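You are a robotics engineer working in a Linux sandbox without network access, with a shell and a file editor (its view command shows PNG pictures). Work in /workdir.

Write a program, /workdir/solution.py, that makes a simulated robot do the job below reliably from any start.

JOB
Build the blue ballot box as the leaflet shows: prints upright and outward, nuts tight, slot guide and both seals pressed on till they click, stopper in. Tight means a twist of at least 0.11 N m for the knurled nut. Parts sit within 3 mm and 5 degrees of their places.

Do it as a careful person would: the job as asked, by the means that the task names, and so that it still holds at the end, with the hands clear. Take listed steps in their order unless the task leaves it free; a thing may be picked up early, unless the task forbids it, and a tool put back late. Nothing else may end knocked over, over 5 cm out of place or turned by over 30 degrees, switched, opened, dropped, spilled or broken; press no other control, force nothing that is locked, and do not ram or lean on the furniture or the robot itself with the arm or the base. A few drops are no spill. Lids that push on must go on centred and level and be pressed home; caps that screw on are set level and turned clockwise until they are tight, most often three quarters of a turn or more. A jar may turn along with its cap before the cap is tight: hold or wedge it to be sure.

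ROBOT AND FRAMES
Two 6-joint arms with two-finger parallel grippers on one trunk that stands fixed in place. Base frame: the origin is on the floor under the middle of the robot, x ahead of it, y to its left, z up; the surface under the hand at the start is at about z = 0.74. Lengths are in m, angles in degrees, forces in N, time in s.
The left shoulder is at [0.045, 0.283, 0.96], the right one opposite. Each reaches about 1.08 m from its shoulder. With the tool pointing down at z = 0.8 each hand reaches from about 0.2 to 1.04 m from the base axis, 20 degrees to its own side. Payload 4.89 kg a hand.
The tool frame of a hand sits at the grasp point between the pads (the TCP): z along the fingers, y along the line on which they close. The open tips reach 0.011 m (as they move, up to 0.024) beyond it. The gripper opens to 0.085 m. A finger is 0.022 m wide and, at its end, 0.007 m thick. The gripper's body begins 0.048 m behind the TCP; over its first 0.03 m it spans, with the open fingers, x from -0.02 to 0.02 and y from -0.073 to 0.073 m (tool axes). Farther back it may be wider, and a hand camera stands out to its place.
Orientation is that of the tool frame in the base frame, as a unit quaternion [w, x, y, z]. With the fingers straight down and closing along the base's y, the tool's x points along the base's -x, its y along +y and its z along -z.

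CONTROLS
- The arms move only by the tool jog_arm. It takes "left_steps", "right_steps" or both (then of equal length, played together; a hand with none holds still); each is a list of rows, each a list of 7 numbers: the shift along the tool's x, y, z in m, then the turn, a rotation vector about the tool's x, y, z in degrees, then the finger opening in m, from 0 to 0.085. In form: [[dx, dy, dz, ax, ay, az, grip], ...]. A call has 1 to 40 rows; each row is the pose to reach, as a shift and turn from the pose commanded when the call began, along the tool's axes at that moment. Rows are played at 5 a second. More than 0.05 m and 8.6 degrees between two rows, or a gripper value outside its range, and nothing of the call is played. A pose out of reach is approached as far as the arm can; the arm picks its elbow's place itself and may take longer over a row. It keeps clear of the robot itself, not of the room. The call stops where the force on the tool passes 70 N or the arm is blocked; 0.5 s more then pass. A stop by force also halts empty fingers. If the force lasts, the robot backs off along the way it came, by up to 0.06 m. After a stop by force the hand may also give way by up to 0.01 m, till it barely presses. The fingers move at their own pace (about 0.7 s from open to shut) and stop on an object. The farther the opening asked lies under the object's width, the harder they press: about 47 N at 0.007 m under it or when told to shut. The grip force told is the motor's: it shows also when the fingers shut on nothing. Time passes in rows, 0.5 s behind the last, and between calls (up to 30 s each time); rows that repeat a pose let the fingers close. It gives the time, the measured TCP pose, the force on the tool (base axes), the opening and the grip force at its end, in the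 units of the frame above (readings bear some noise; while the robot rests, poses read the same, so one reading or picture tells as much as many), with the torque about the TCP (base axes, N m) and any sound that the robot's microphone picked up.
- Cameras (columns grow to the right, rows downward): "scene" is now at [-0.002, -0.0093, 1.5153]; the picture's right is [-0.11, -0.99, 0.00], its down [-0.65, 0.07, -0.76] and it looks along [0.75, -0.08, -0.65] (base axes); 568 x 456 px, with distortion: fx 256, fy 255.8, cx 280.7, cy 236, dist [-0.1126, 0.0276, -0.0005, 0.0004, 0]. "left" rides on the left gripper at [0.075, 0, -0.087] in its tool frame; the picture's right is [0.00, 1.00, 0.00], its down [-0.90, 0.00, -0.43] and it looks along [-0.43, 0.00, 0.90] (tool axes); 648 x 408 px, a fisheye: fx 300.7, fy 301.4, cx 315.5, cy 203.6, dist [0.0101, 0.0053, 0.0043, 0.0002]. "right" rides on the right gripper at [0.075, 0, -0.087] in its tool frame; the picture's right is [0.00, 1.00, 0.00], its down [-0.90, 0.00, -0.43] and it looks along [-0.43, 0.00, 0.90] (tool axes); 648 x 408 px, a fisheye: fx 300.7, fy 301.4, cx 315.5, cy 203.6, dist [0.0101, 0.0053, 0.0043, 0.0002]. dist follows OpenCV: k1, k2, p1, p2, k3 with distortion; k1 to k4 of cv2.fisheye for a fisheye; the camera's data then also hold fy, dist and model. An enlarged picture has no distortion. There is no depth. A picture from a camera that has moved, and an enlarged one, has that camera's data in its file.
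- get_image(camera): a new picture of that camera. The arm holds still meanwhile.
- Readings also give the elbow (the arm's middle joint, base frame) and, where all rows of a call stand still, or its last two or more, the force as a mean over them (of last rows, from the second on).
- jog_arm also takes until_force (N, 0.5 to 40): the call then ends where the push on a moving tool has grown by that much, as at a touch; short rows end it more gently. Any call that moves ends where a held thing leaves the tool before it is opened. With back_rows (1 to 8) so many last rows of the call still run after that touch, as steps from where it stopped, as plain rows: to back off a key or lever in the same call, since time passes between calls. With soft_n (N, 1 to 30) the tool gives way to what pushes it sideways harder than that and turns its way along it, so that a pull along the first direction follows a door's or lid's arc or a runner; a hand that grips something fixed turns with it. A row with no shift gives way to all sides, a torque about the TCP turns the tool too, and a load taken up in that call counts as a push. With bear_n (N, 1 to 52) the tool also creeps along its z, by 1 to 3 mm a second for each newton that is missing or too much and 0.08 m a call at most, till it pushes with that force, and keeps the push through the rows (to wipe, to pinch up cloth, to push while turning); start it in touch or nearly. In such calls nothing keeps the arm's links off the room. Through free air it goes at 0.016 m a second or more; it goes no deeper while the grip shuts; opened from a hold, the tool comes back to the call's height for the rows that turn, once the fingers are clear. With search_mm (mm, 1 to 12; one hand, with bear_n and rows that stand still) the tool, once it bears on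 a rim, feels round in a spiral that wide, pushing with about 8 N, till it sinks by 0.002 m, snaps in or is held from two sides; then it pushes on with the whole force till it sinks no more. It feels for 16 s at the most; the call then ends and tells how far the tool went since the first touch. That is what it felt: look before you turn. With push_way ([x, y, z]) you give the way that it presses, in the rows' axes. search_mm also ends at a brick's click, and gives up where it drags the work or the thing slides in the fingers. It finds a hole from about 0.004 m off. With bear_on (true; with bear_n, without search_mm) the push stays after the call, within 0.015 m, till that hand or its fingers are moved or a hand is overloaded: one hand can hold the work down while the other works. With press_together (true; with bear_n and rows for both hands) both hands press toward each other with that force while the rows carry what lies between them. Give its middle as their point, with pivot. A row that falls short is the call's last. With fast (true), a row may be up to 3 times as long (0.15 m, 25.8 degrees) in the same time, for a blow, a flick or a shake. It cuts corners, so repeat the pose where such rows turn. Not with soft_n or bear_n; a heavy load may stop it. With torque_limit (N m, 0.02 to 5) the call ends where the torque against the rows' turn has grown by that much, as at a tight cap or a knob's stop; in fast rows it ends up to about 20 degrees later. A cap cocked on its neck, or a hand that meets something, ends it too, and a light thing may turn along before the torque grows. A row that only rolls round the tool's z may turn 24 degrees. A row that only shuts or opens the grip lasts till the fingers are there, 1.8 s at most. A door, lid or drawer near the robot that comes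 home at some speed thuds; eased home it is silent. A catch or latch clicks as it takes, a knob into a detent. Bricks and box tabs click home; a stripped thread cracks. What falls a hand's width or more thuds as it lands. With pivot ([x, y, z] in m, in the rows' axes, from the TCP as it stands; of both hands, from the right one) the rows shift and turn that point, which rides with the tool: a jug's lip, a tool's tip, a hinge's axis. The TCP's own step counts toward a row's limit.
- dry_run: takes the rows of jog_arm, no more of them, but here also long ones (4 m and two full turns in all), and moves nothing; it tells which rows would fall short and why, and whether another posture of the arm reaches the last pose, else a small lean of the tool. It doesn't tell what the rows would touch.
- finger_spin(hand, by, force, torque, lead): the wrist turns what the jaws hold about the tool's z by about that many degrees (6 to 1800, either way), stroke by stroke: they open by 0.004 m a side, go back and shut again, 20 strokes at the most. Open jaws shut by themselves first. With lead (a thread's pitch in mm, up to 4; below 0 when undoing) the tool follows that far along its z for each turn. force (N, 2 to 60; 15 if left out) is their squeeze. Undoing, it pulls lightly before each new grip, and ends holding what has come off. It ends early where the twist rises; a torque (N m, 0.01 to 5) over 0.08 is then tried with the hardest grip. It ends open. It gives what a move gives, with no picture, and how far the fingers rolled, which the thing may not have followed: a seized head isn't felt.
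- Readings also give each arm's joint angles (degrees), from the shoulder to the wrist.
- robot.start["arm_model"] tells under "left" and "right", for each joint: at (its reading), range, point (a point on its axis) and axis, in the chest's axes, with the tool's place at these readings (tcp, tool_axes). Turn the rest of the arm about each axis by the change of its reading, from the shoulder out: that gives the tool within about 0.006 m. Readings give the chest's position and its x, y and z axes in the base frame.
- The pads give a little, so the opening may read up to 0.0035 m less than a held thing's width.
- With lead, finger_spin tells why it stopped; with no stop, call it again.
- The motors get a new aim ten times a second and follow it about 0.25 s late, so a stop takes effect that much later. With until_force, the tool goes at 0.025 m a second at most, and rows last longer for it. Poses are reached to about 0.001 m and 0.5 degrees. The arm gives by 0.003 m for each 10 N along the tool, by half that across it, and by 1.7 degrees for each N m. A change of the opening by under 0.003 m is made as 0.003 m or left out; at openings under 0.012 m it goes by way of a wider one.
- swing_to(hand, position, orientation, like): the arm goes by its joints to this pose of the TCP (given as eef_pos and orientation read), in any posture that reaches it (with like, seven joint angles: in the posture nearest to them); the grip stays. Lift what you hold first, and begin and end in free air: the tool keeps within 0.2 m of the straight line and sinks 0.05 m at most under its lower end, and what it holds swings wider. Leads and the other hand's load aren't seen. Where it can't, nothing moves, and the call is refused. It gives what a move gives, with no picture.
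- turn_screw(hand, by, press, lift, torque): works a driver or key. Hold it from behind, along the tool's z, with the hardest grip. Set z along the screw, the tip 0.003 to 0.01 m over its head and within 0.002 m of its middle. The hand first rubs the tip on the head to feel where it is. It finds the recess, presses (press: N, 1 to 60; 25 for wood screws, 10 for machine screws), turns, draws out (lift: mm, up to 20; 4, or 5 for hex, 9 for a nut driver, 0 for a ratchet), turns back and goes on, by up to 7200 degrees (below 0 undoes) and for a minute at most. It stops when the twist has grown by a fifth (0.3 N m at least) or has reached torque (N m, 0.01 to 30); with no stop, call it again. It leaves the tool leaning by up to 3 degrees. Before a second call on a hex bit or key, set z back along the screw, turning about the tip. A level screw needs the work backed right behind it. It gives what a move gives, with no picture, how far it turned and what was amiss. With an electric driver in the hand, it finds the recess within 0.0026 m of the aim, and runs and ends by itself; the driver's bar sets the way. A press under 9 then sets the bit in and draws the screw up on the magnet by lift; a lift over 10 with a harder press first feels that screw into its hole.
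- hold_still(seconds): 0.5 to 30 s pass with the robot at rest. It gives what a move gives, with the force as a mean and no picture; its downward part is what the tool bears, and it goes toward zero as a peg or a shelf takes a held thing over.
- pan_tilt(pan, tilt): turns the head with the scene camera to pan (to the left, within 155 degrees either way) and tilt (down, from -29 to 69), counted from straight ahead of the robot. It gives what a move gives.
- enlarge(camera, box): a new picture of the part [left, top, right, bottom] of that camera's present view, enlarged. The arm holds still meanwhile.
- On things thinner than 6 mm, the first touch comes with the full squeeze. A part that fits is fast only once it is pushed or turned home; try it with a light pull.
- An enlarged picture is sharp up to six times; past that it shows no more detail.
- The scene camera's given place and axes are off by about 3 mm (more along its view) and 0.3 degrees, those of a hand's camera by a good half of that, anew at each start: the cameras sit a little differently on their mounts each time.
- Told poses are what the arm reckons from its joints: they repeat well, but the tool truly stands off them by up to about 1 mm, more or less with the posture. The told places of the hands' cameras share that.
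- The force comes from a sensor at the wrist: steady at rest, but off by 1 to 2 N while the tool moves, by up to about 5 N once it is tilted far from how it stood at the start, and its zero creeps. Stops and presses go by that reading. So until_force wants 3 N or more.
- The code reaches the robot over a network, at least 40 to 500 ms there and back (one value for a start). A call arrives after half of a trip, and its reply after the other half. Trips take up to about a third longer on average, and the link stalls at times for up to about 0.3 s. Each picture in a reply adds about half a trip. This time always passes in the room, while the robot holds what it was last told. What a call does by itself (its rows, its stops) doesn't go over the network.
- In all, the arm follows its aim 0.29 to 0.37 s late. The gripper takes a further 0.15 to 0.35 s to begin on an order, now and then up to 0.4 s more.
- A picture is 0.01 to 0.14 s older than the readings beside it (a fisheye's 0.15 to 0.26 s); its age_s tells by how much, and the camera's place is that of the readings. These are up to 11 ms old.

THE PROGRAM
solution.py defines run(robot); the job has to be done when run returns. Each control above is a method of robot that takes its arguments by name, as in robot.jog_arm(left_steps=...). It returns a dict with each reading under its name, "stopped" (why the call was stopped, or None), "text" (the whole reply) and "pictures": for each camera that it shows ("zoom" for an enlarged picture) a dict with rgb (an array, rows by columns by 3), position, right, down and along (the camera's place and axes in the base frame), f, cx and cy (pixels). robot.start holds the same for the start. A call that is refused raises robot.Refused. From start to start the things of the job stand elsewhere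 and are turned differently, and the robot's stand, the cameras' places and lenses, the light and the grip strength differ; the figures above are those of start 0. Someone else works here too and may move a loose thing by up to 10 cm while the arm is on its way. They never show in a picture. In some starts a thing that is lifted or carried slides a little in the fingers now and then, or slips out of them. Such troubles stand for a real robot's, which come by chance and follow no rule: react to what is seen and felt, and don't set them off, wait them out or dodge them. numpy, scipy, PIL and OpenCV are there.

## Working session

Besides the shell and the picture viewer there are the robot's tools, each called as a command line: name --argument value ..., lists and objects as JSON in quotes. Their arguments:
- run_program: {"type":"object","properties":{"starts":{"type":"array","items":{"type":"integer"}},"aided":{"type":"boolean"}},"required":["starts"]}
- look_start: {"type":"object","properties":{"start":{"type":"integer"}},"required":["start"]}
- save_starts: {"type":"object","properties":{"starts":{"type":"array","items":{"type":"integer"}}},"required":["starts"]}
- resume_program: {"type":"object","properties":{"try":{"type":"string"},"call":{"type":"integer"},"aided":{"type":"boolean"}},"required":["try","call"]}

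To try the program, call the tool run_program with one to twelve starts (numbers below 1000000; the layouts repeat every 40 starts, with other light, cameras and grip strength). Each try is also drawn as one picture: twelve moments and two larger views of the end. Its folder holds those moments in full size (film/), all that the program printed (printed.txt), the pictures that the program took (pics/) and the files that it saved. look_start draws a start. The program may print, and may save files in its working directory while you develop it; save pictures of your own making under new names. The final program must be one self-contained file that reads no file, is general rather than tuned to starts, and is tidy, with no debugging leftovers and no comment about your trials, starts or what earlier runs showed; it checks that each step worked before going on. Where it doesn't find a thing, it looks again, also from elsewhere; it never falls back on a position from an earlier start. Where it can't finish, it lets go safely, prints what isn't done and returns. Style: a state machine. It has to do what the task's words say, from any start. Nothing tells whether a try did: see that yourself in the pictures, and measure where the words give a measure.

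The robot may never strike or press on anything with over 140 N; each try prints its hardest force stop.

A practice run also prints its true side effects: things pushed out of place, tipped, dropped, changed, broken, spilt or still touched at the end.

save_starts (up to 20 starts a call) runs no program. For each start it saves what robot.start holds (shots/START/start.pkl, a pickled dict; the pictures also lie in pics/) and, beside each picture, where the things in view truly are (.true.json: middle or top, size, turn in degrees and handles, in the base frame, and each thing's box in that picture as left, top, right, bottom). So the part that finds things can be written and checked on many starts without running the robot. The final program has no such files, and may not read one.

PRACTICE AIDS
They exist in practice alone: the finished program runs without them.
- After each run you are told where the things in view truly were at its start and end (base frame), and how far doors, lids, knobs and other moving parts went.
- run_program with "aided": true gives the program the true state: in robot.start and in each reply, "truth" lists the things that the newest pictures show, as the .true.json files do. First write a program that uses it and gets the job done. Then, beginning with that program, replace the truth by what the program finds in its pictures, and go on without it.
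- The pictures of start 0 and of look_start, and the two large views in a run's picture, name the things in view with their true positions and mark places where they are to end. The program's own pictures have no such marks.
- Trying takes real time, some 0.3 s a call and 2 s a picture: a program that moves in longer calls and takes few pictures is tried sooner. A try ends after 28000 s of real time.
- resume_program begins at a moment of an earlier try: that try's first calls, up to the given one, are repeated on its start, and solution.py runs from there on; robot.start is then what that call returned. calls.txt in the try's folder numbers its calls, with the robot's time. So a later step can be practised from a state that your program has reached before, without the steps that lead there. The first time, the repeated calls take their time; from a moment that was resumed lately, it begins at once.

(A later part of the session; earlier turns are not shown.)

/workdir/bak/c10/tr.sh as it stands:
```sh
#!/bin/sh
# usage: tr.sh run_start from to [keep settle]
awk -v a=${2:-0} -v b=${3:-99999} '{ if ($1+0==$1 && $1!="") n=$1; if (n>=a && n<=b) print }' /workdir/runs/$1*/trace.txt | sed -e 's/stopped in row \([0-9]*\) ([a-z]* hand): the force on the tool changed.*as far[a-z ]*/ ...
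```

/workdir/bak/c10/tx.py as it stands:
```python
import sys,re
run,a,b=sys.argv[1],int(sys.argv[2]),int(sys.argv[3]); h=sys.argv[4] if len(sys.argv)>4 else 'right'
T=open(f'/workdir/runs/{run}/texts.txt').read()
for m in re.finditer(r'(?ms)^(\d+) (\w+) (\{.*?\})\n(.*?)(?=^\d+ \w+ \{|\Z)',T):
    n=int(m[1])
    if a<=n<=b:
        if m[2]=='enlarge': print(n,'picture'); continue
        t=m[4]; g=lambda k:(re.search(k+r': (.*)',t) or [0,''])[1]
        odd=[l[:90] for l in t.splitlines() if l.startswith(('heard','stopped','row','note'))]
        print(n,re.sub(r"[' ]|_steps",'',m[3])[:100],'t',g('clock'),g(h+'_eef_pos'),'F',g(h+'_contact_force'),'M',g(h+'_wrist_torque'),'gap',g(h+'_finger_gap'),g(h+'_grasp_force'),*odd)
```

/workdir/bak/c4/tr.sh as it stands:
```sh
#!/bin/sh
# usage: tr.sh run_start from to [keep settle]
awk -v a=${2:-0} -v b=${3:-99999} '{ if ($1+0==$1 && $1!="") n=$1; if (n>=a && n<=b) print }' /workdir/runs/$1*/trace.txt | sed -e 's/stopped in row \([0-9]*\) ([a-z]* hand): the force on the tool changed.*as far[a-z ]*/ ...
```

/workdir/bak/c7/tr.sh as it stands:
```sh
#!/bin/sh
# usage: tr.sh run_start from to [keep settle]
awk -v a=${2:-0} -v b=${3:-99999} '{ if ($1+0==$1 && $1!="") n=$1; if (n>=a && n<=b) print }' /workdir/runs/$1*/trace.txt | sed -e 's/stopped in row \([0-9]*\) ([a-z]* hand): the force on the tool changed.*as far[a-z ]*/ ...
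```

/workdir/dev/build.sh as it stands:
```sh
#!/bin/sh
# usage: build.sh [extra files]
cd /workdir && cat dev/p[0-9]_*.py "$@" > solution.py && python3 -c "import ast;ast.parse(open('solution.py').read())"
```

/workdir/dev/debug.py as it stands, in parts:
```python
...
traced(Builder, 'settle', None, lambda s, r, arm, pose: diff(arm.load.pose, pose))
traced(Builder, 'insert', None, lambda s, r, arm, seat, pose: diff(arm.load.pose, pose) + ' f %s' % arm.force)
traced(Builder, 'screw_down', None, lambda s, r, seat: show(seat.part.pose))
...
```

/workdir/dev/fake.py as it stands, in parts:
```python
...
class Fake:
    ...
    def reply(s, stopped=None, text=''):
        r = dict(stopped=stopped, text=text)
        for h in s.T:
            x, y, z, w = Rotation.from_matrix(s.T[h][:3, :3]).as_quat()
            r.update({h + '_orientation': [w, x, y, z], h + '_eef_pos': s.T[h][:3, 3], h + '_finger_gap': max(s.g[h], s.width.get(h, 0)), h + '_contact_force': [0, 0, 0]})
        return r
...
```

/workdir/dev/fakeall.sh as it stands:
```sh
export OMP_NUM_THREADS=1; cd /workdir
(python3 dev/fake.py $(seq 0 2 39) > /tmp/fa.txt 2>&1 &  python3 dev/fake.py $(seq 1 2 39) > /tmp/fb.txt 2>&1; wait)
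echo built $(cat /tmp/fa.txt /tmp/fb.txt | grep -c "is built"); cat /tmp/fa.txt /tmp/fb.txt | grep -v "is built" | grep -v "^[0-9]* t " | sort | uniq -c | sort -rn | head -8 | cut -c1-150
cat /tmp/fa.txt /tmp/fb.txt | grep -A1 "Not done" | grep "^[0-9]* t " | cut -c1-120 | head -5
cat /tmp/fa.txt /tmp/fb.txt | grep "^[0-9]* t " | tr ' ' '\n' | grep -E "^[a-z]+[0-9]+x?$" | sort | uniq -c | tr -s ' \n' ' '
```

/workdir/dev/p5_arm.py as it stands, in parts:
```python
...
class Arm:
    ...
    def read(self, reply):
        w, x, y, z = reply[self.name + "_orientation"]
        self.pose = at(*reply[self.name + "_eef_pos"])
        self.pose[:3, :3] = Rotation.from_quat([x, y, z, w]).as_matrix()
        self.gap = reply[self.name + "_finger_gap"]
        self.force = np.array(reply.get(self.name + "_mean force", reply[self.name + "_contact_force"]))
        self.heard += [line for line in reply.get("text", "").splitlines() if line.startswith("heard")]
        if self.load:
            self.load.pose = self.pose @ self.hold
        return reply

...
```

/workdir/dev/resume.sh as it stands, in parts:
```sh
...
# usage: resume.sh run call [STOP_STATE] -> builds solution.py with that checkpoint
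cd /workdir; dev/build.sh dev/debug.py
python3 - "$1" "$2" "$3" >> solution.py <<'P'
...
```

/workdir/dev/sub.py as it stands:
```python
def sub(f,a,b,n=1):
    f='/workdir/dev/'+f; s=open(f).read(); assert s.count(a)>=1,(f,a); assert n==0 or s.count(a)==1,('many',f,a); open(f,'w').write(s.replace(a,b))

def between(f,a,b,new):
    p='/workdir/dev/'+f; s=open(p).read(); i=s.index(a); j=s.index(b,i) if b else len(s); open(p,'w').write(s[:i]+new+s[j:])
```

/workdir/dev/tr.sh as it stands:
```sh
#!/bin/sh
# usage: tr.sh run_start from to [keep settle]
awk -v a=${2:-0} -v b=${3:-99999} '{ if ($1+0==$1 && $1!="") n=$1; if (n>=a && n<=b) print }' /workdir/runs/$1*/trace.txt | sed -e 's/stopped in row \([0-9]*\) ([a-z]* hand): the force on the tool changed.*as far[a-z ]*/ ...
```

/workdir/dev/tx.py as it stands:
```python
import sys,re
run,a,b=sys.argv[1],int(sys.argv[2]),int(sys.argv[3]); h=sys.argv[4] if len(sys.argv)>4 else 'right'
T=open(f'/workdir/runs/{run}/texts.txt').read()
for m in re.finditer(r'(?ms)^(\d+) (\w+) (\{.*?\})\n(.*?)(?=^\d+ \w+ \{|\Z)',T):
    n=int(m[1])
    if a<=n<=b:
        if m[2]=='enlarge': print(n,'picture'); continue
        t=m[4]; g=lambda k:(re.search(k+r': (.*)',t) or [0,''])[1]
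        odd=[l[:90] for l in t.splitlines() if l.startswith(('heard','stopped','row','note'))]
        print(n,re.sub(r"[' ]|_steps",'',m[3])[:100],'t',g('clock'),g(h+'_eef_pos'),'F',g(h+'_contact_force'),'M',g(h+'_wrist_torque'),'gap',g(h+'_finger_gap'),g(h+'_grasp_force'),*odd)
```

View /workdir/tmp/leaflet.png

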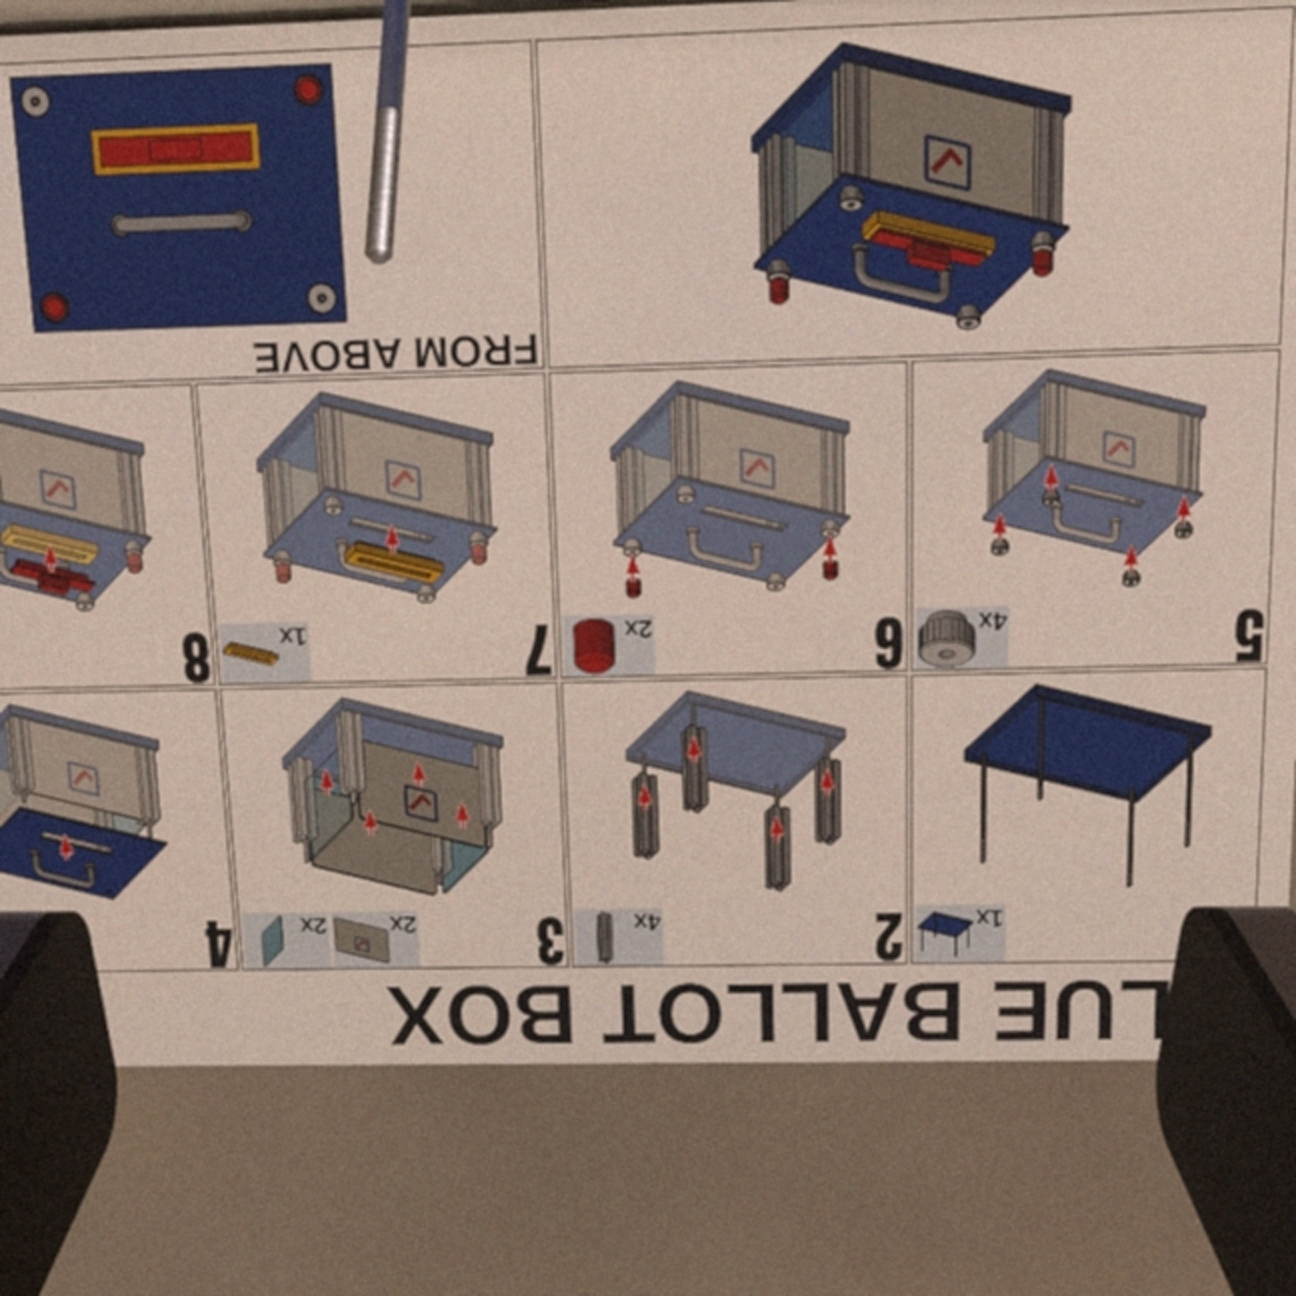

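```bash
cd /workdir && export OMP_NUM_THREADS=1 && python3 - <<'E'
exec(open('/workdir/dev/sub.py').read())
sub('p5_arm.py', """        self.force = np.array(reply.get(self.name + "_mean force", reply[self.name + "_contact_force"]))
""", "")
sub('debug.py', " + ' f %s' % arm.force", "")
E
grep -n "\.force" dev/*.py | grep -v "^dev/e[0-9]\|lib0\|debug_old"; sh dev/fakeall.sh; dev/build.sh dev/debug.py; mkdir -p bak/c11 && cp dev/p[0-9]_*.py dev/debug.py bak/c11/
```

```text
built 40
 1 guide30 2 nut15 20 nut20 12 nut30 8 post20 2 post30 1 printed50 8 rack15 6 seal20 3 seal30 1 stopper30 1 stopper45 4 top12 1 top20 1 top24 
```

run_program --starts '[3000,3001,3002,3003,3004,3005,3006,3007,3008,3009,3010,3011]'

```text
start 3000: the program ran to its end; ended at 1270 s after 539 calls; force stops 0; side effects: none; picture: runs/035_start3000/film.png
truly, at the start (base frame, m): ballot box base middle [0.918, -0.116, 0.816], turned -83.0 degrees; corner post middle [0.698, 0.254, 0.805], turned -79.0 degrees; corner post middle [0.709, 0.199, 0.805], turned -79.0 degrees; corner post middle [0.719, 0.144, 0.805], turned -79.0 degrees; corner post middle [0.73, 0.089, 0.805], turned -79.0 degrees; window panel middle [0.865, 0.16, 0.803], turned -83.0 degrees; window panel middle [0.901, 0.164, 0.803], turned -83.0 degrees; printed panel middle [0.936, 0.169, 0.803], turned -83.0 degrees; printed panel middle [0.972, 0.173, 0.803], turned -83.0 degrees; ballot box top plate middle [0.972, -0.366, 0.76], turned 89.0 degrees; slot stopper middle [0.946, -0.51, 0.754], turned 1.0 degrees; slot guide middle [0.798, -0.396, 0.749], turned -167.0 degrees; knurled nut middle [0.768, -0.02, 0.747], turned -22.0 degrees; red seal middle [0.724, -0.271, 0.748],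 turned 46.0 degrees; knurled nut middle [0.838, -0.272, 0.747], turned 56.0 degrees; red seal middle [0.847, -0.533, 0.748], turned -142.0 degrees
truly, at the end (base frame, m): ballot box base middle [0.797, -0.129, 0.816], turned -78.0 degrees; corner post middle [0.842, -0.027, 0.805], turned -79.0 degrees; corner post middle [0.751, -0.23, 0.805], turned -77.0 degrees; corner post middle [0.878, -0.203, 0.805], turned -80.0 degrees; corner post middle [0.715, -0.054, 0.805], turned -80.0 degrees; window panel middle [0.779, -0.04, 0.805], turned -168.0 degrees; window panel middle [0.815, -0.216, 0.805], turned -168.0 degrees; printed panel middle [0.861, -0.115, 0.805], turned 102.0 degrees; printed panel middle [0.733, -0.142, 0.805], turned -78.0 degrees; ballot box top plate middle [0.797, -0.129, 0.88], turned -78.0 degrees; slot stopper middle [0.766, -0.135, 0.88], turned -78.0 degrees; slot guide middle [0.765, -0.135, 0.867], turned 102.0 degrees; knurled nut middle [0.879, -0.204, 0.871], turned -82.0 degrees; red seal middle [0.715, -0.054, 0.89], turned 13.0 degrees; knurled nut middle [0.842, -0.028, 0.871], turned 3.0 degrees; red seal middle [0.879, -0.204, 0.89], turned -129.0 degrees
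The ballot box is built.
 539 1269.9 end wall 2082 cpu 184

start 3001: the program ran to its end; ended at 1437 s after 545 calls; force stops 0; side effects: none; picture: runs/035_start3001/film.png
truly, at the start (base frame, m): ballot box base middle [0.878, -0.181, 0.816], turned 65.0 degrees; corner post middle [0.723, 0.221, 0.805], turned -81.0 degrees; corner post middle [0.732, 0.166, 0.805], turned -81.0 degrees; corner post middle [0.741, 0.111, 0.805], turned -81.0 degrees; corner post middle [0.749, 0.055, 0.805], turned -81.0 degrees; window panel middle [0.846, 0.06, 0.803], turned -91.0 degrees; window panel middle [0.882, 0.059, 0.803], turned -91.0 degrees; printed panel middle [0.918, 0.059, 0.803], turned -91.0 degrees; printed panel middle [0.954, 0.058, 0.803], turned -91.0 degrees; ballot box top plate middle [0.977, -0.486, 0.76], turned -75.0 degrees; slot stopper middle [0.71, -0.667, 0.754], turned 71.0 degrees; slot guide middle [0.782, -0.423, 0.749], turned 180.0 degrees; knurled nut middle [0.705, -0.142, 0.747], turned -156.0 degrees; red seal middle [0.717, -0.271, 0.748], turned 67.0 degrees; knurled nut middle [0.714, -0.488, 0.747], turned 47.0 degrees; red seal middle [0.886, -0.674, 0.748], turned 69.0 degrees
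truly, at the end (base frame, m): ballot box base middle [0.804, -0.217, 0.816], turned 66.0 degrees; corner post middle [0.9, -0.162, 0.805], turned -116.0 degrees; corner post middle [0.708, -0.272, 0.805], turned -113.0 degrees; corner post middle [0.826, -0.326, 0.805], turned -113.0 degrees; corner post middle [0.782, -0.108, 0.805], turned -115.0 degrees; window panel middle [0.841, -0.135, 0.805], turned 156.0 degrees; window panel middle [0.767, -0.299, 0.805], turned 156.0 degrees; printed panel middle [0.863, -0.244, 0.805], turned 66.0 degrees; printed panel middle [0.745, -0.19, 0.805], turned -114.0 degrees; ballot box top plate middle [0.804, -0.217, 0.88], turned 66.0 degrees; slot stopper middle [0.833, -0.23, 0.88], turned -114.0 degrees; slot guide middle [0.833, -0.23, 0.867], turned -114.0 degrees; knurled nut middle [0.708, -0.272, 0.871], turned -172.0 degrees; red seal middle [0.782, -0.108, 0.89], turned 87.0 degrees; knurled nut middle [0.826, -0.326, 0.871], turned 44.0 degrees; red seal middle [0.826, -0.326, 0.89], turned 90.0 degrees
The ballot box is built.
 545 1436.3 end wall 2190 cpu 177

start 3002: the program ran to its end; ended at 1366 s after 534 calls; force stops 0; side effects: none; picture: runs/035_start3002/film.png
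truly, at the start (base frame, m): ballot box base middle [0.875, -0.224, 0.816], turned 118.0 degrees; corner post middle [0.767, 0.155, 0.805], turned -94.0 degrees; corner post middle [0.763, 0.099, 0.805], turned -94.0 degrees; corner post middle [0.76, 0.043, 0.805], turned -94.0 degrees; corner post middle [0.757, -0.012, 0.805], turned -94.0 degrees; window panel middle [0.839, 0.068, 0.803], turned -89.0 degrees; window panel middle [0.875, 0.069, 0.803], turned -89.0 degrees; printed panel middle [0.911, 0.069, 0.803], turned -89.0 degrees; printed panel middle [0.947, 0.07, 0.803], turned -89.0 degrees; ballot box top plate middle [1.032, -0.585, 0.76], turned -99.0 degrees; slot stopper middle [0.704, -0.468, 0.754], turned -118.0 degrees; slot guide middle [0.847, -0.481, 0.749], turned 178.0 degrees; knurled nut middle [0.874, -0.418, 0.747], turned -57.0 degrees; red seal middle [0.682, -0.659, 0.748], turned 11.0 degrees; knurled nut middle [0.737, -0.66, 0.747], turned 76.0 degrees; red seal middle [0.691, -0.566, 0.748], turned 45.0 degrees
truly, at the end (base frame, m): ballot box base middle [0.814, -0.226, 0.816], turned 119.0 degrees; corner post middle [0.827, -0.116, 0.805], turned -61.0 degrees; corner post middle [0.801, -0.336, 0.805], turned -59.0 degrees; corner post middle [0.914, -0.273, 0.805], turned -62.0 degrees; corner post middle [0.713, -0.179, 0.805], turned -61.0 degrees; window panel middle [0.77, -0.147, 0.805], turned -151.0 degrees; printed panel middle [0.871, -0.194, 0.805], turned 119.0 degrees; printed panel middle [0.756, -0.257, 0.805], turned -61.0 degrees; ballot box top plate middle [0.813, -0.226, 0.88], turned -61.0 degrees; slot stopper middle [0.786, -0.241, 0.88], turned 119.0 degrees; slot guide middle [0.785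, -0.241, 0.867], turned 119.0 degrees; knurled nut middle [0.801, -0.337, 0.871], turned -105.0 degrees; red seal middle [0.713, -0.18, 0.89], turned 73.0 degrees; knurled nut middle [0.713, -0.18, 0.871], turned -115.0 degrees; knurled nut middle [0.826, -0.116, 0.871], turned 11.0 degrees; brown mailer right front ear middle [0.712, 0.571, 0.741], turned to -0.0 degrees (shut 90.0, open 0.0)
truly, parts that move: brown mailer right front ear turns from 90 (shut) to 0 (open) degrees: -0 at the start, -0 to -0 on the way, -0 at the end
GUIDE: the right hand was held up on its way
The ballot box is built.
 534 1366.0 end wall 2157 cpu 176

start 3003: the program ran to its end; ended at 1316 s after 527 calls; force stops 0; side effects: none; picture: runs/035_start3003/film.png
truly, at the start (base frame, m): ballot box base middle [0.787, -0.103, 0.816], turned 21.0 degrees; corner post middle [0.701, 0.232, 0.805], turned -108.0 degrees; corner post middle [0.683, 0.179, 0.805], turned -108.0 degrees; corner post middle [0.666, 0.126, 0.805], turned -108.0 degrees; corner post middle [0.648, 0.073, 0.805], turned -108.0 degrees; window panel middle [0.827, 0.175, 0.803], turned -84.0 degrees; window panel middle [0.862, 0.179, 0.803], turned -84.0 degrees; printed panel middle [0.898, 0.183, 0.803], turned -84.0 degrees; printed panel middle [0.934, 0.187, 0.803], turned -84.0 degrees; ballot box top plate middle [0.877, -0.408, 0.76], turned -90.0 degrees; slot stopper middle [0.63, -0.451, 0.754], turned -103.0 degrees; slot guide middle [0.747, -0.305, 0.749], turned -91.0 degrees; knurled nut middle [0.656, -0.369, 0.747], turned -39.0 degrees; red seal middle [0.635, -0.284, 0.748], turned -172.0 degrees; knurled nut middle [0.61, -0.169, 0.747], turned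 -155.0 degrees; red seal middle [0.762, -0.394, 0.748], turned 88.0 degrees
truly, at the end (base frame, m): ballot box base middle [0.766, -0.115, 0.816], turned 25.0 degrees; corner post middle [0.875, -0.135, 0.805], turned -156.0 degrees; corner post middle [0.658, -0.094, 0.805], turned -154.0 degrees; corner post middle [0.712, -0.212, 0.805], turned -155.0 degrees; corner post middle [0.821, -0.017, 0.805], turned -155.0 degrees; window panel middle [0.848, -0.076, 0.805], turned 115.0 degrees; window panel middle [0.685, -0.152, 0.805], turned 115.0 degrees; printed panel middle [0.795, -0.173, 0.805], turned 26.0 degrees; printed panel middle [0.739, -0.055, 0.805], turned -155.0 degrees; ballot box top plate middle [0.767, -0.114, 0.88], turned 25.0 degrees; slot stopper middle [0.781, -0.142, 0.88], turned 25.0 degrees; slot guide middle [0.78, -0.143, 0.867], turned -154.0 degrees; knurled nut middle [0.82, -0.018, 0.871], turned -74.0 degrees; red seal middle [0.82, -0.018, 0.89], turned -146.0 degrees; knurled nut middle [0.712, -0.212, 0.871], turned 172.0 degrees; red seal middle [0.712, -0.212, 0.89], turned 113.0 degrees
The ballot box is built.
 527 1315.5 end wall 2081 cpu 173

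start 3004: the program ran to its end; ended at 1370 s after 561 calls; force stops 0; side effects: none; picture: runs/035_start3004/film.png
truly, at the start (base frame, m): ballot box base middle [0.873, -0.125, 0.816], turned -82.0 degrees; corner post middle [0.692, 0.156, 0.805], turned -97.0 degrees; corner post middle [0.685, 0.1, 0.805], turned -97.0 degrees; corner post middle [0.678, 0.044, 0.805], turned -97.0 degrees; corner post middle [0.672, -0.011, 0.805], turned -97.0 degrees; window panel middle [0.789, 0.163, 0.803], turned -109.0 degrees; window panel middle [0.823, 0.151, 0.803], turned -109.0 degrees; printed panel middle [0.857, 0.14, 0.803], turned -109.0 degrees; printed panel middle [0.891, 0.128, 0.803], turned -109.0 degrees; ballot box top plate middle [0.991, -0.499, 0.76], turned 112.0 degrees; slot stopper middle [0.806, -0.429, 0.754], turned -66.0 degrees; slot guide middle [0.735, -0.285, 0.749], turned 8.0 degrees; knurled nut middle [0.682, -0.492, 0.747], turned 166.0 degrees; red seal middle [0.832, -0.278, 0.748], turned 150.0 degrees; knurled nut middle [0.628, -0.35, 0.747], turned 24.0 degrees; red seal middle [0.627, -0.606, 0.748], turned 108.0 degrees
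truly, at the end (base frame, m): ballot box base middle [0.8, -0.137, 0.816], turned -81.0 degrees; corner post middle [0.851, -0.038, 0.805], turned -81.0 degrees; corner post middle [0.75, -0.236, 0.805], turned -82.0 degrees; corner post middle [0.879, -0.216, 0.805], turned -81.0 degrees; corner post middle [0.722, -0.058, 0.805], turned -81.0 degrees; window panel middle [0.787, -0.047, 0.805], turned -171.0 degrees; window panel middle [0.814, -0.227, 0.805], turned -171.0 degrees; printed panel middle [0.865, -0.127, 0.805], turned 99.0 degrees; printed panel middle [0.736, -0.147, 0.805], turned -81.0 degrees; ballot box top plate middle [0.8, -0.137, 0.88], turned -81.0 degrees; slot stopper middle [0.769, -0.143, 0.88], turned 99.0 degrees; slot guide middle [0.769, -0.142, 0.867], turned 99.0 degrees; knurled nut middle [0.878, -0.216, 0.871], turned 149.0 degrees; red seal middle [0.878, -0.216, 0.89], turned 74.0 degrees; knurled nut middle [0.722, -0.058, 0.871], turned 11.0 degrees; red seal middle [0.722, -0.058, 0.89], turned 163.0 degrees
PANELS: the window has left the fingers
The ballot box is built.
 561 1369.9 end wall 2121 cpu 218

start 3005: the program ran to its end; ended at 1319 s after 523 calls; force stops 0; side effects: none; picture: runs/035_start3005/film.png
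truly, at the start (base frame, m): ballot box base middle [0.803, -0.182, 0.816], turned -90.0 degrees; corner post middle [0.646, 0.18, 0.805], turned -78.0 degrees; corner post middle [0.657, 0.126, 0.805], turned -78.0 degrees; corner post middle [0.669, 0.071, 0.805], turned -78.0 degrees; corner post middle [0.68, 0.016, 0.805], turned -78.0 degrees; window panel middle [0.813, 0.032, 0.803], turned -65.0 degrees; window panel middle [0.846, 0.048, 0.803], turned -65.0 degrees; printed panel middle [0.879, 0.063, 0.803], turned -65.0 degrees; printed panel middle [0.911, 0.078, 0.803], turned -65.0 degrees; ballot box top plate middle [0.929, -0.561, 0.76], turned 91.0 degrees; slot stopper middle [0.682, -0.398, 0.754], turned 79.0 degrees; slot guide middle [0.762, -0.386, 0.749], turned 94.0 degrees; knurled nut middle [0.862, -0.347, 0.747], turned -42.0 degrees; red seal middle [0.63, -0.451, 0.748], turned -84.0 degrees; knurled nut middle [0.62, -0.068, 0.747], turned -103.0 degrees; red seal middle [0.634, -0.384, 0.748], turned -69.0 degrees
truly, at the end (base frame, m): ballot box base middle [0.802, -0.183, 0.816], turned -90.0 degrees; corner post middle [0.867, -0.093, 0.805], turned -89.0 degrees; corner post middle [0.738, -0.274, 0.805], turned -90.0 degrees; corner post middle [0.868, -0.273, 0.805], turned -89.0 degrees; corner post middle [0.736, -0.094, 0.805], turned -91.0 degrees; window panel middle [0.803, -0.273, 0.805], turned -179.0 degrees; window panel middle [0.802, -0.094, 0.805], turned -180.0 degrees; printed panel middle [0.867, -0.182, 0.805], turned 90.0 degrees; printed panel middle [0.737, -0.183, 0.805], turned -89.0 degrees; ballot box top plate middle [0.801, -0.183, 0.88], turned -90.0 degrees; slot stopper middle [0.77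, -0.184, 0.88], turned 90.0 degrees; slot guide middle [0.769, -0.183, 0.867], turned 90.0 degrees; knurled nut middle [0.866, -0.092, 0.871], turned -121.0 degrees; red seal middle [0.736, -0.094, 0.89], turned -38.0 degrees; knurled nut middle [0.738, -0.274, 0.871], turned -131.0 degrees; red seal middle [0.868, -0.272, 0.89], turned -69.0 degrees
PANELS: the window has left the fingers
The ballot box is built.
 523 1318.7 end wall 2090 cpu 189

start 3006: the program ran to its end; ended at 1494 s after 559 calls; force stops 0; side effects: none; picture: runs/035_start3006/film.png
truly, at the start (base frame, m): ballot box base middle [0.825, -0.132, 0.816], turned 90.0 degrees; corner post middle [0.725, 0.265, 0.805], turned -107.0 degrees; corner post middle [0.709, 0.212, 0.805], turned -107.0 degrees; corner post middle [0.693, 0.158, 0.805], turned -107.0 degrees; corner post middle [0.677, 0.104, 0.805], turned -107.0 degrees; window panel middle [0.838, 0.116, 0.803], turned -66.0 degrees; window panel middle [0.871, 0.131, 0.803], turned -66.0 degrees; printed panel middle [0.903, 0.145, 0.803], turned -66.0 degrees; printed panel middle [0.936, 0.16, 0.803], turned -66.0 degrees; ballot box top plate middle [0.936, -0.393, 0.76], turned -165.0 degrees; slot stopper middle [0.785, -0.598, 0.754], turned -174.0 degrees; slot guide middle [0.684, -0.21, 0.749], turned 72.0 degrees; knurled nut middle [0.635, -0.124, 0.747], turned -161.0 degrees; red seal middle [0.678, -0.594, 0.748], turned -9.0 degrees; knurled nut middle [0.627, -0.354, 0.747], turned 106.0 degrees; red seal middle [0.68, -0.298, 0.748], turned -115.0 degrees
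truly, at the end (base frame, m): ballot box base middle [0.797, -0.154, 0.816], turned 91.0 degrees; corner post middle [0.733, -0.245, 0.805], turned -179.0 degrees; corner post middle [0.864, -0.244, 0.805], turned -179.0 degrees; corner post middle [0.73, -0.065, 0.805], turned -179.0 degrees; window panel middle [0.799, -0.244, 0.805], turned -180.0 degrees; printed panel middle [0.863, -0.154, 0.805], turned 91.0 degrees; printed panel middle [0.732, -0.155, 0.805], turned -89.0 degrees; ballot box top plate middle [0.797, -0.154, 0.88], turned -89.0 degrees; slot stopper middle [0.765, -0.155, 0.88], turned -89.0 degrees; slot guide middle [0.765, -0.155, 0.867], turned 91.0 degrees; knurled nut middle [0.861, -0.064, 0.871], turned -179.0 degrees; knurled nut middle [0.731, -0.065, 0.871], turned 109.0 degrees; red seal middle [0.731, -0.065, 0.89], turned -114.0 degrees; knurled nut middle [0.733, -0.245, 0.871], turned -121.0 degrees; address label middle [0.774, 0.433, 0.815], turned -90.0 degrees; brown mailer right front ear middle [0.662, 0.67, 0.741], turned to -0.0 degrees (shut 90.0, open 0.0)
truly, parts that move: brown mailer right front ear turns from 90 (shut) to 0 (open) degrees: -0 at the start, -0 to -0 on the way, -0 at the end
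TOP: the fingers missed the top
The ballot box is built.
 559 1494.2 end wall 2305 cpu 212

start 3007: the program ran to its end; ended at 1310 s after 541 calls; force stops 0; side effects: none; picture: runs/035_start3007/film.png
truly, at the start (base frame, m): ballot box base middle [0.893, -0.092, 0.816], turned -85.0 degrees; corner post middle [0.696, 0.172, 0.805], turned -92.0 degrees; corner post middle [0.694, 0.116, 0.805], turned -92.0 degrees; corner post middle [0.692, 0.06, 0.805], turned -92.0 degrees; corner post middle [0.69, 0.004, 0.805], turned -92.0 degrees; window panel middle [0.811, 0.149, 0.803], turned -75.0 degrees; window panel middle [0.846, 0.158, 0.803], turned -75.0 degrees; printed panel middle [0.881, 0.168, 0.803], turned -75.0 degrees; printed panel middle [0.915, 0.177, 0.803], turned -75.0 degrees; ballot box top plate middle [0.955, -0.407, 0.76], turned 1.0 degrees; slot stopper middle [0.781, -0.455, 0.761], turned -70.0 degrees; slot guide middle [0.708, -0.156, 0.749], turned -43.0 degrees; knurled nut middle [0.691, -0.075, 0.747], turned -109.0 degrees; red seal middle [0.682, -0.527, 0.748], turned -150.0 degrees; knurled nut middle [0.734, -0.274, 0.747], turned -19.0 degrees; red seal middle [0.807, -0.357, 0.748], turned 143.0 degrees
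truly, at the end (base frame, m): ballot box base middle [0.797, -0.138, 0.816], turned -84.0 degrees; corner post middle [0.853, -0.043, 0.805], turned -84.0 degrees; corner post middle [0.741, -0.234, 0.805], turned -84.0 degrees; corner post middle [0.871, -0.221, 0.805], turned -84.0 degrees; corner post middle [0.723, -0.055, 0.805], turned -175.0 degrees; window panel middle [0.788, -0.049, 0.805], turned -174.0 degrees; window panel middle [0.807, -0.228, 0.805], turned -175.0 degrees; printed panel middle [0.862, -0.132, 0.805], turned 96.0 degrees; printed panel middle [0.732, -0.145, 0.805], turned -84.0 degrees; ballot box top plate middle [0.797, -0.138, 0.88], turned 96.0 degrees; slot stopper middle [0.83, -0.134, 0.88], turned 96.0 degrees; slot guide middle [0.829, -0.135, 0.867], turned -84.0 degrees; knurled nut middle [0.853, -0.042, 0.871], turned 140.0 degrees; red seal middle [0.723, -0.055, 0.89], turned -99.0 degrees; knurled nut middle [0.723, -0.055, 0.871], turned -129.0 degrees; red seal middle [0.871, -0.221, 0.89], turned 149.0 degrees
The ballot box is built.
 541 1310.2 end wall 2100 cpu 193

start 3008: the program ran to its end; ended at 1211 s after 514 calls; force stops 0; side effects: none; picture: runs/035_start3008/film.png
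truly, at the start (base frame, m): ballot box base middle [0.784, -0.139, 0.816], turned -96.0 degrees; corner post middle [0.683, 0.232, 0.805], turned -89.0 degrees; corner post middle [0.683, 0.176, 0.805], turned -89.0 degrees; corner post middle [0.684, 0.12, 0.805], turned -89.0 degrees; corner post middle [0.685, 0.064, 0.805], turned -89.0 degrees; window panel middle [0.809, 0.08, 0.803], turned -91.0 degrees; window panel middle [0.845, 0.079, 0.803], turned -91.0 degrees; printed panel middle [0.881, 0.078, 0.803], turned -91.0 degrees; printed panel middle [0.917, 0.077, 0.803], turned -91.0 degrees; ballot box top plate middle [0.932, -0.428, 0.76], turned -96.0 degrees; slot stopper middle [0.635, -0.621, 0.754], turned -98.0 degrees; slot guide middle [0.711, -0.369, 0.749], turned -67.0 degrees; knurled nut middle [0.62, -0.245, 0.747], turned -106.0 degrees; red seal middle [0.644, -0.088, 0.748], turned 26.0 degrees; knurled nut middle [0.646, -0.52, 0.747], turned -170.0 degrees; red seal middle [0.623, -0.357, 0.748], turned 145.0 degrees
truly, at the end (base frame, m): ballot box base middle [0.783, -0.139, 0.816], turned -96.0 degrees; corner post middle [0.857, -0.056, 0.805], turned -96.0 degrees; corner post middle [0.709, -0.221, 0.805], turned -95.0 degrees; corner post middle [0.838, -0.235, 0.805], turned -96.0 degrees; corner post middle [0.728, -0.043, 0.805], turned -97.0 degrees; window panel middle [0.793, -0.049, 0.805], turned 174.0 degrees; window panel middle [0.774, -0.228, 0.805], turned 174.0 degrees; printed panel middle [0.847, -0.145, 0.805], turned 84.0 degrees; printed panel middle [0.718, -0.131, 0.805], turned -96.0 degrees; ballot box top plate middle [0.782, -0.139, 0.88], turned 84.0 degrees; slot stopper middle [0.814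, -0.143, 0.88], turned 84.0 degrees; slot guide middle [0.814, -0.142, 0.867], turned 84.0 degrees; knurled nut middle [0.728, -0.043, 0.871], turned -83.0 degrees; red seal middle [0.838, -0.235, 0.89], turned 21.0 degrees; knurled nut middle [0.838, -0.235, 0.871], turned -143.0 degrees; red seal middle [0.728, -0.043, 0.89], turned -176.0 degrees
The ballot box is built.
 514 1211.3 end wall 1982 cpu 166

start 3009: the program ran to its end; ended at 1571 s after 599 calls; force stops 0; side effects: none; picture: runs/035_start3009/film.png
truly, at the start (base frame, m): ballot box base middle [0.817, -0.13, 0.816], turned 74.0 degrees; corner post middle [0.657, 0.221, 0.805], turned -92.0 degrees; corner post middle [0.655, 0.165, 0.805], turned -92.0 degrees; corner post middle [0.654, 0.109, 0.805], turned -92.0 degrees; corner post middle [0.652, 0.053, 0.805], turned -92.0 degrees; window panel middle [0.774, 0.12, 0.803], turned -91.0 degrees; window panel middle [0.81, 0.119, 0.803], turned -91.0 degrees; printed panel middle [0.846, 0.119, 0.803], turned -91.0 degrees; printed panel middle [0.882, 0.118, 0.803], turned -91.0 degrees; ballot box top plate middle [0.932, -0.395, 0.76], turned -102.0 degrees; slot stopper middle [0.662, -0.656, 0.754], turned 94.0 degrees; slot guide middle [0.688, -0.289, 0.749], turned -6.0 degrees; knurled nut middle [0.653, -0.361, 0.747], turned 97.0 degrees; red seal middle [0.721, -0.632, 0.748], turned -24.0 degrees; knurled nut middle [0.837, -0.54, 0.747], turned -90.0 degrees; red seal middle [0.64, -0.43, 0.748], turned -154.0 degrees
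truly, at the end (base frame, m): ballot box base middle [0.781, -0.141, 0.816], turned 75.0 degrees; corner post middle [0.868, -0.072, 0.805], turned -104.0 degrees; corner post middle [0.694, -0.211, 0.805], turned -104.0 degrees; corner post middle [0.82, -0.245, 0.805], turned -106.0 degrees; corner post middle [0.742, -0.037, 0.805], turned -107.0 degrees; window panel middle [0.806, -0.054, 0.805], turned 164.0 degrees; window panel middle [0.757, -0.229, 0.805], turned 165.0 degrees; printed panel middle [0.844, -0.159, 0.805], turned 74.0 degrees; printed panel middle [0.718, -0.124, 0.805], turned -106.0 degrees; ballot box top plate middle [0.781, -0.141, 0.88], turned -105.0 degrees; slot stopper middle [0.75, -0.132, 0.88], turned -106.0 degrees; slot guide middle [0.75, -0.133, 0.867], turned 74.0 degrees; knurled nut middle [0.82, -0.245, 0.871], turned 102.0 degrees; red seal middle [0.82, -0.245, 0.89], turned 45.0 degrees; knurled nut middle [0.868, -0.072, 0.871], turned -84.0 degrees; red seal middle [0.742, -0.037, 0.89], turned -125.0 degrees
PANELS: the window has left the fingers
SEALS: the seal can't be made out in the fingers
The ballot box is built.
 599 1570.9 end wall 2305 cpu 235

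start 3010: the program ran to its end; ended at 1655 s after 607 calls; force stops 0; side effects: none; picture: runs/035_start3010/film.png
truly, at the start (base frame, m): ballot box base middle [0.809, -0.184, 0.816], turned -60.0 degrees; corner post middle [0.713, 0.176, 0.805], turned -93.0 degrees; corner post middle [0.709, 0.12, 0.805], turned -93.0 degrees; corner post middle [0.706, 0.064, 0.805], turned -93.0 degrees; corner post middle [0.703, 0.008, 0.805], turned -93.0 degrees; window panel middle [0.824, 0.079, 0.803], turned -99.0 degrees; window panel middle [0.86, 0.074, 0.803], turned -99.0 degrees; printed panel middle [0.895, 0.068, 0.803], turned -99.0 degrees; printed panel middle [0.931, 0.062, 0.803], turned -99.0 degrees; ballot box top plate middle [0.879, -0.529, 0.76], turned 93.0 degrees; slot stopper middle [0.704, -0.705, 0.754], turned 62.0 degrees; slot guide middle [0.642, -0.111, 0.749], turned -84.0 degrees; knurled nut middle [0.796, -0.376, 0.747], turned -158.0 degrees; red seal middle [0.68, -0.485, 0.748], turned 29.0 degrees; knurled nut middle [0.642, -0.393, 0.747], turned -173.0 degrees; red seal middle [0.698, -0.429, 0.748], turned 55.0 degrees
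truly, at the end (base frame, m): ballot box base middle [0.809, -0.184, 0.816], turned -60.0 degrees; corner post middle [0.819, -0.073, 0.805], turned -60.0 degrees; corner post middle [0.798, -0.295, 0.805], turned -59.0 degrees; corner post middle [0.911, -0.229, 0.805], turned -59.0 degrees; corner post middle [0.707, -0.139, 0.805], turned -60.0 degrees; window panel middle [0.764, -0.106, 0.805], turned -150.0 degrees; window panel middle [0.855, -0.261, 0.805], turned -150.0 degrees; printed panel middle [0.864, -0.15, 0.805], turned 120.0 degrees; printed panel middle [0.752, -0.217, 0.805], turned -60.0 degrees; ballot box top plate middle [0.809, -0.185, 0.88], turned 120.0 degrees; slot stopper middle [0.837, -0.168, 0.88], turned -60.0 degrees; slot guide middle [0.837, -0.168, 0.867], turned 120.0 degrees; knurled nut middle [0.798, -0.294, 0.871], turned -148.0 degrees; red seal middle [0.707, -0.139, 0.89], turned 59.0 degrees; knurled nut middle [0.707, -0.139, 0.871], turned -167.0 degrees; red seal middle [0.91, -0.229, 0.89], turned 85.0 degrees
PANELS: the window sticks on its way down
NUTS: the fingers missed the nut
NUTS: the nut has left the fingers
STOPPER: the stopper has left the fingers
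The ballot box is built.
 607 1655.3 end wall 2516 cpu 303

start 3011: the program ran to its end; ended at 1707 s after 478 calls; force stops 0; side effects: bu nut1 on the floor; picture: runs/035_start3011/film.png
truly, at the start (base frame, m): ballot box base middle [0.829, -0.257, 0.816], turned 85.0 degrees; corner post middle [0.69, 0.119, 0.805], turned -95.0 degrees; corner post middle [0.686, 0.063, 0.805], turned -95.0 degrees; corner post middle [0.681, 0.007, 0.805], turned -95.0 degrees; corner post middle [0.677, -0.048, 0.805], turned -95.0 degrees; window panel middle [0.807, 0.034, 0.803], turned -117.0 degrees; window panel middle [0.839, 0.017, 0.803], turned -117.0 degrees; printed panel middle [0.871, 0.001, 0.803], turned -117.0 degrees; printed panel middle [0.903, -0.015, 0.803], turned -117.0 degrees; ballot box top plate middle [0.932, -0.645, 0.76], turned 98.0 degrees; slot stopper middle [0.671, -0.659, 0.754], turned -55.0 degrees; slot guide middle [0.763, -0.464, 0.749], turned 20.0 degrees; knurled nut middle [0.703, -0.396, 0.747], turned -43.0 degrees; red seal middle [0.66, -0.364, 0.748], turned 162.0 degrees; knurled nut middle [0.697, -0.205, 0.747], turned 72.0 degrees; red seal middle [0.663, -0.415, 0.748], turned -106.0 degrees
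truly, at the end (base frame, m): ballot box base middle [0.828, -0.257, 0.816], turned 85.0 degrees; corner post middle [0.901, -0.173, 0.805], turned -96.0 degrees; corner post middle [0.755, -0.341, 0.805], turned -94.0 degrees; corner post middle [0.885, -0.352, 0.805], turned -94.0 degrees; corner post middle [0.771, -0.162, 0.805], turned -97.0 degrees; window panel middle [0.837, -0.168, 0.805], turned 175.0 degrees; window panel middle [0.821, -0.346, 0.805], turned 175.0 degrees; printed panel middle [0.893, -0.262, 0.805], turned 85.0 degrees; printed panel middle [0.762, -0.251, 0.805], turned -95.0 degrees; ballot box top plate middle [0.828, -0.257, 0.88], turned -95.0 degrees; slot stopper middle [0.671, -0.659, 0.754], turned -55.0 degrees; slot guide middle [0.763, -0.464, 0.749], turned 20.0 degrees; knurled nut middle [0.771, -0.161, 0.871], turned -79.0 degrees; red seal middle [0.66, -0.364, 0.748], turned 162.0 degrees; knurled nut middle [-0.587, -0.693, 0.009], turned -162.0 degrees; red seal middle [0.663, -0.415, 0.748], turned -106.0 degrees
NUTS: the nut has left the fingers
RECOVER: no nut is to be seen
Not done: 2 x nut, 2 x seal, 1 x guide, 1 x stopper
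 478 1706.9 end wall 2538 cpu 749
```

```bash
cd /workdir; for s in 3002 3009 3010 3011; do echo "=== $s"; grep TROUBLE runs/035_start$s/trace.txt | cut -c1-150; done; n=$(grep TROUBLE runs/035_start3011/trace.txt | head -1 | awk '{print $1}'); dev/tr.sh 035_start3011 $((n-10)) $((n+14)); python3 dev/tx.py 035_start3011 $((n-2)) $((n+1)) | cut -c1-260
```

```text
=== 3002
 499 1290.8 TROUBLE the right hand was held up on its way | arrive < shift < press_home < fit_next < step
=== 3009
 142  352.2 TROUBLE the window has left the fingers | check_load < arrive < shift < lift < pick < take_up < pass_panel < fetch < fit < fit_next < step
 471 1270.9 TROUBLE the seal can't be made out in the fingers | measure_load < own_look < align < fit < fit_next < step
=== 3010
 156  389.7 TROUBLE the window sticks on its way down | insert < fit < fit_next < step
 392 1048.4 TROUBLE the fingers missed the nut | close_on < lift < pick < fetch < fit < fit_next < step
 409 1106.9 TROUBLE the nut has left the fingers | check_load < arrive < travel < go < align < fit < fit_next < step
 542 1489.8 TROUBLE the stopper has left the fingers | check_load < arrive < travel < go < align < fit < fit_next < step
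=== 3011
 334  812.0 TROUBLE the nut has left the fingers | check_load < arrive < travel < go < align < fit < fit_next < step
 475 1692.7 TROUBLE no nut is to be seen | hunt < find_again < recover < step
 324 777.2 see v87 nut [0.78, 0.78] [-0.1 -0. -0.7] [-0. -0. -0.]
 326 793.7 ! right stopped: the twist at the wrist rose to the torque asked for [0.4 -0.4 0.3] z 0.8922 gap 0.0284
 328 796.9 screw_down -> 0.8845 -0.3522 0.8638 yaw -4.89 lean 0.00
 328 796.9 == NUTS wall 1301 cpu 123
 328 796.9 stand_by right nut at 0.6967 -0.2046 0.7401 yaw 0.00 lean 0.00 tilt 10 spare 14
 330 800.7 see v88 nut [0.8, 0.79] [0.2 -0.4 -0.3] [-0. 0. 0.]
 332 808.0 pinch -> gap 0.0183
 334 812.0 ! right heard: thud; row 8 (right hand): the held thing left the tool [0. -0.6 0.4] z 0.9347 gap 0.0
 334 812.0 TROUBLE the nut has left the fingers | check_load < arrive < travel < go < align < fit < fit_next < step
 334 812.0 == RECOVER wall 1316 cpu 124
 335 813.3 ! right heard: thud, thud [0. -0.4 0.7] z 0.9349 gap 0.0127
 336 815.2 find_again nut
 336 815.2 hunt nut [0.7375 -0.2992]
 338 816.8 fallen nut ['v89'] hints 1 0.20 0.9212 -0.1998 0.7394 yaw -12.99 lean 55.57 cpu 22.6
 338 816.8 inspect nut 0.9212 -0.1998 0.7394 yaw -12.99 lean 55.57
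 344 849.6 fallen nut ['v90', 'v91', 'v92'] hints 1 -0.02 0.9240 -0.1827 0.7195 yaw -0.27 lean 14.20 cpu 6.7
 344 849.6 inspect -> None
 344 849.6 fallen nut ['v89'] hints 1 0.20 0.9212 -0.1998 0.7394 yaw -12.99 lean 55.57 cpu 22.0
 344 849.6 inspect nut 0.9212 -0.1998 0.7394 yaw -12.99 lean 55.57
332 {right:(2,[0.0,0.0,0.0,0.0,0.0,0.0,0.0])} t 808.0 [0.6941, -0.205, 0.7699] F [-0.1, -0.4, 0.6] M [0.08, 0.02, 0.02] gap 0.0183 48.8
333 {right:(5,[-0.0043,-0.0,-0.0246,0.0,0.0,0.0,0.0])} t 809.8 [0.6949, -0.2053, 0.7946] F [0.1, -1.0, -0.5] M [0.16, 0.02, 0.01] gap 0.0183 48.8
334 {right:(13,[-0.0799,-0.1356,-0.1234,0.838,-0.0792,4.8205,0.0])} t 812.0 [0.7348, -0.2992, 0.9347] F [0.0, -0.6, 0.4] M [0.1, 0.03, 0.01] gap 0.0 38.9 heard: thud stopped in row 8 (right hand): the held thing left the tool; the commanded pose is now the
335 {right:(2,[0.0,0.0,0.0,0.0,0.0,0.0,0.013])} t 813.3 [0.7348, -0.2994, 0.9349] F [0.0, -0.4, 0.7] M [0.07, 0.05, 0.01] gap 0.0127 0.1 heard: thud, thud
```

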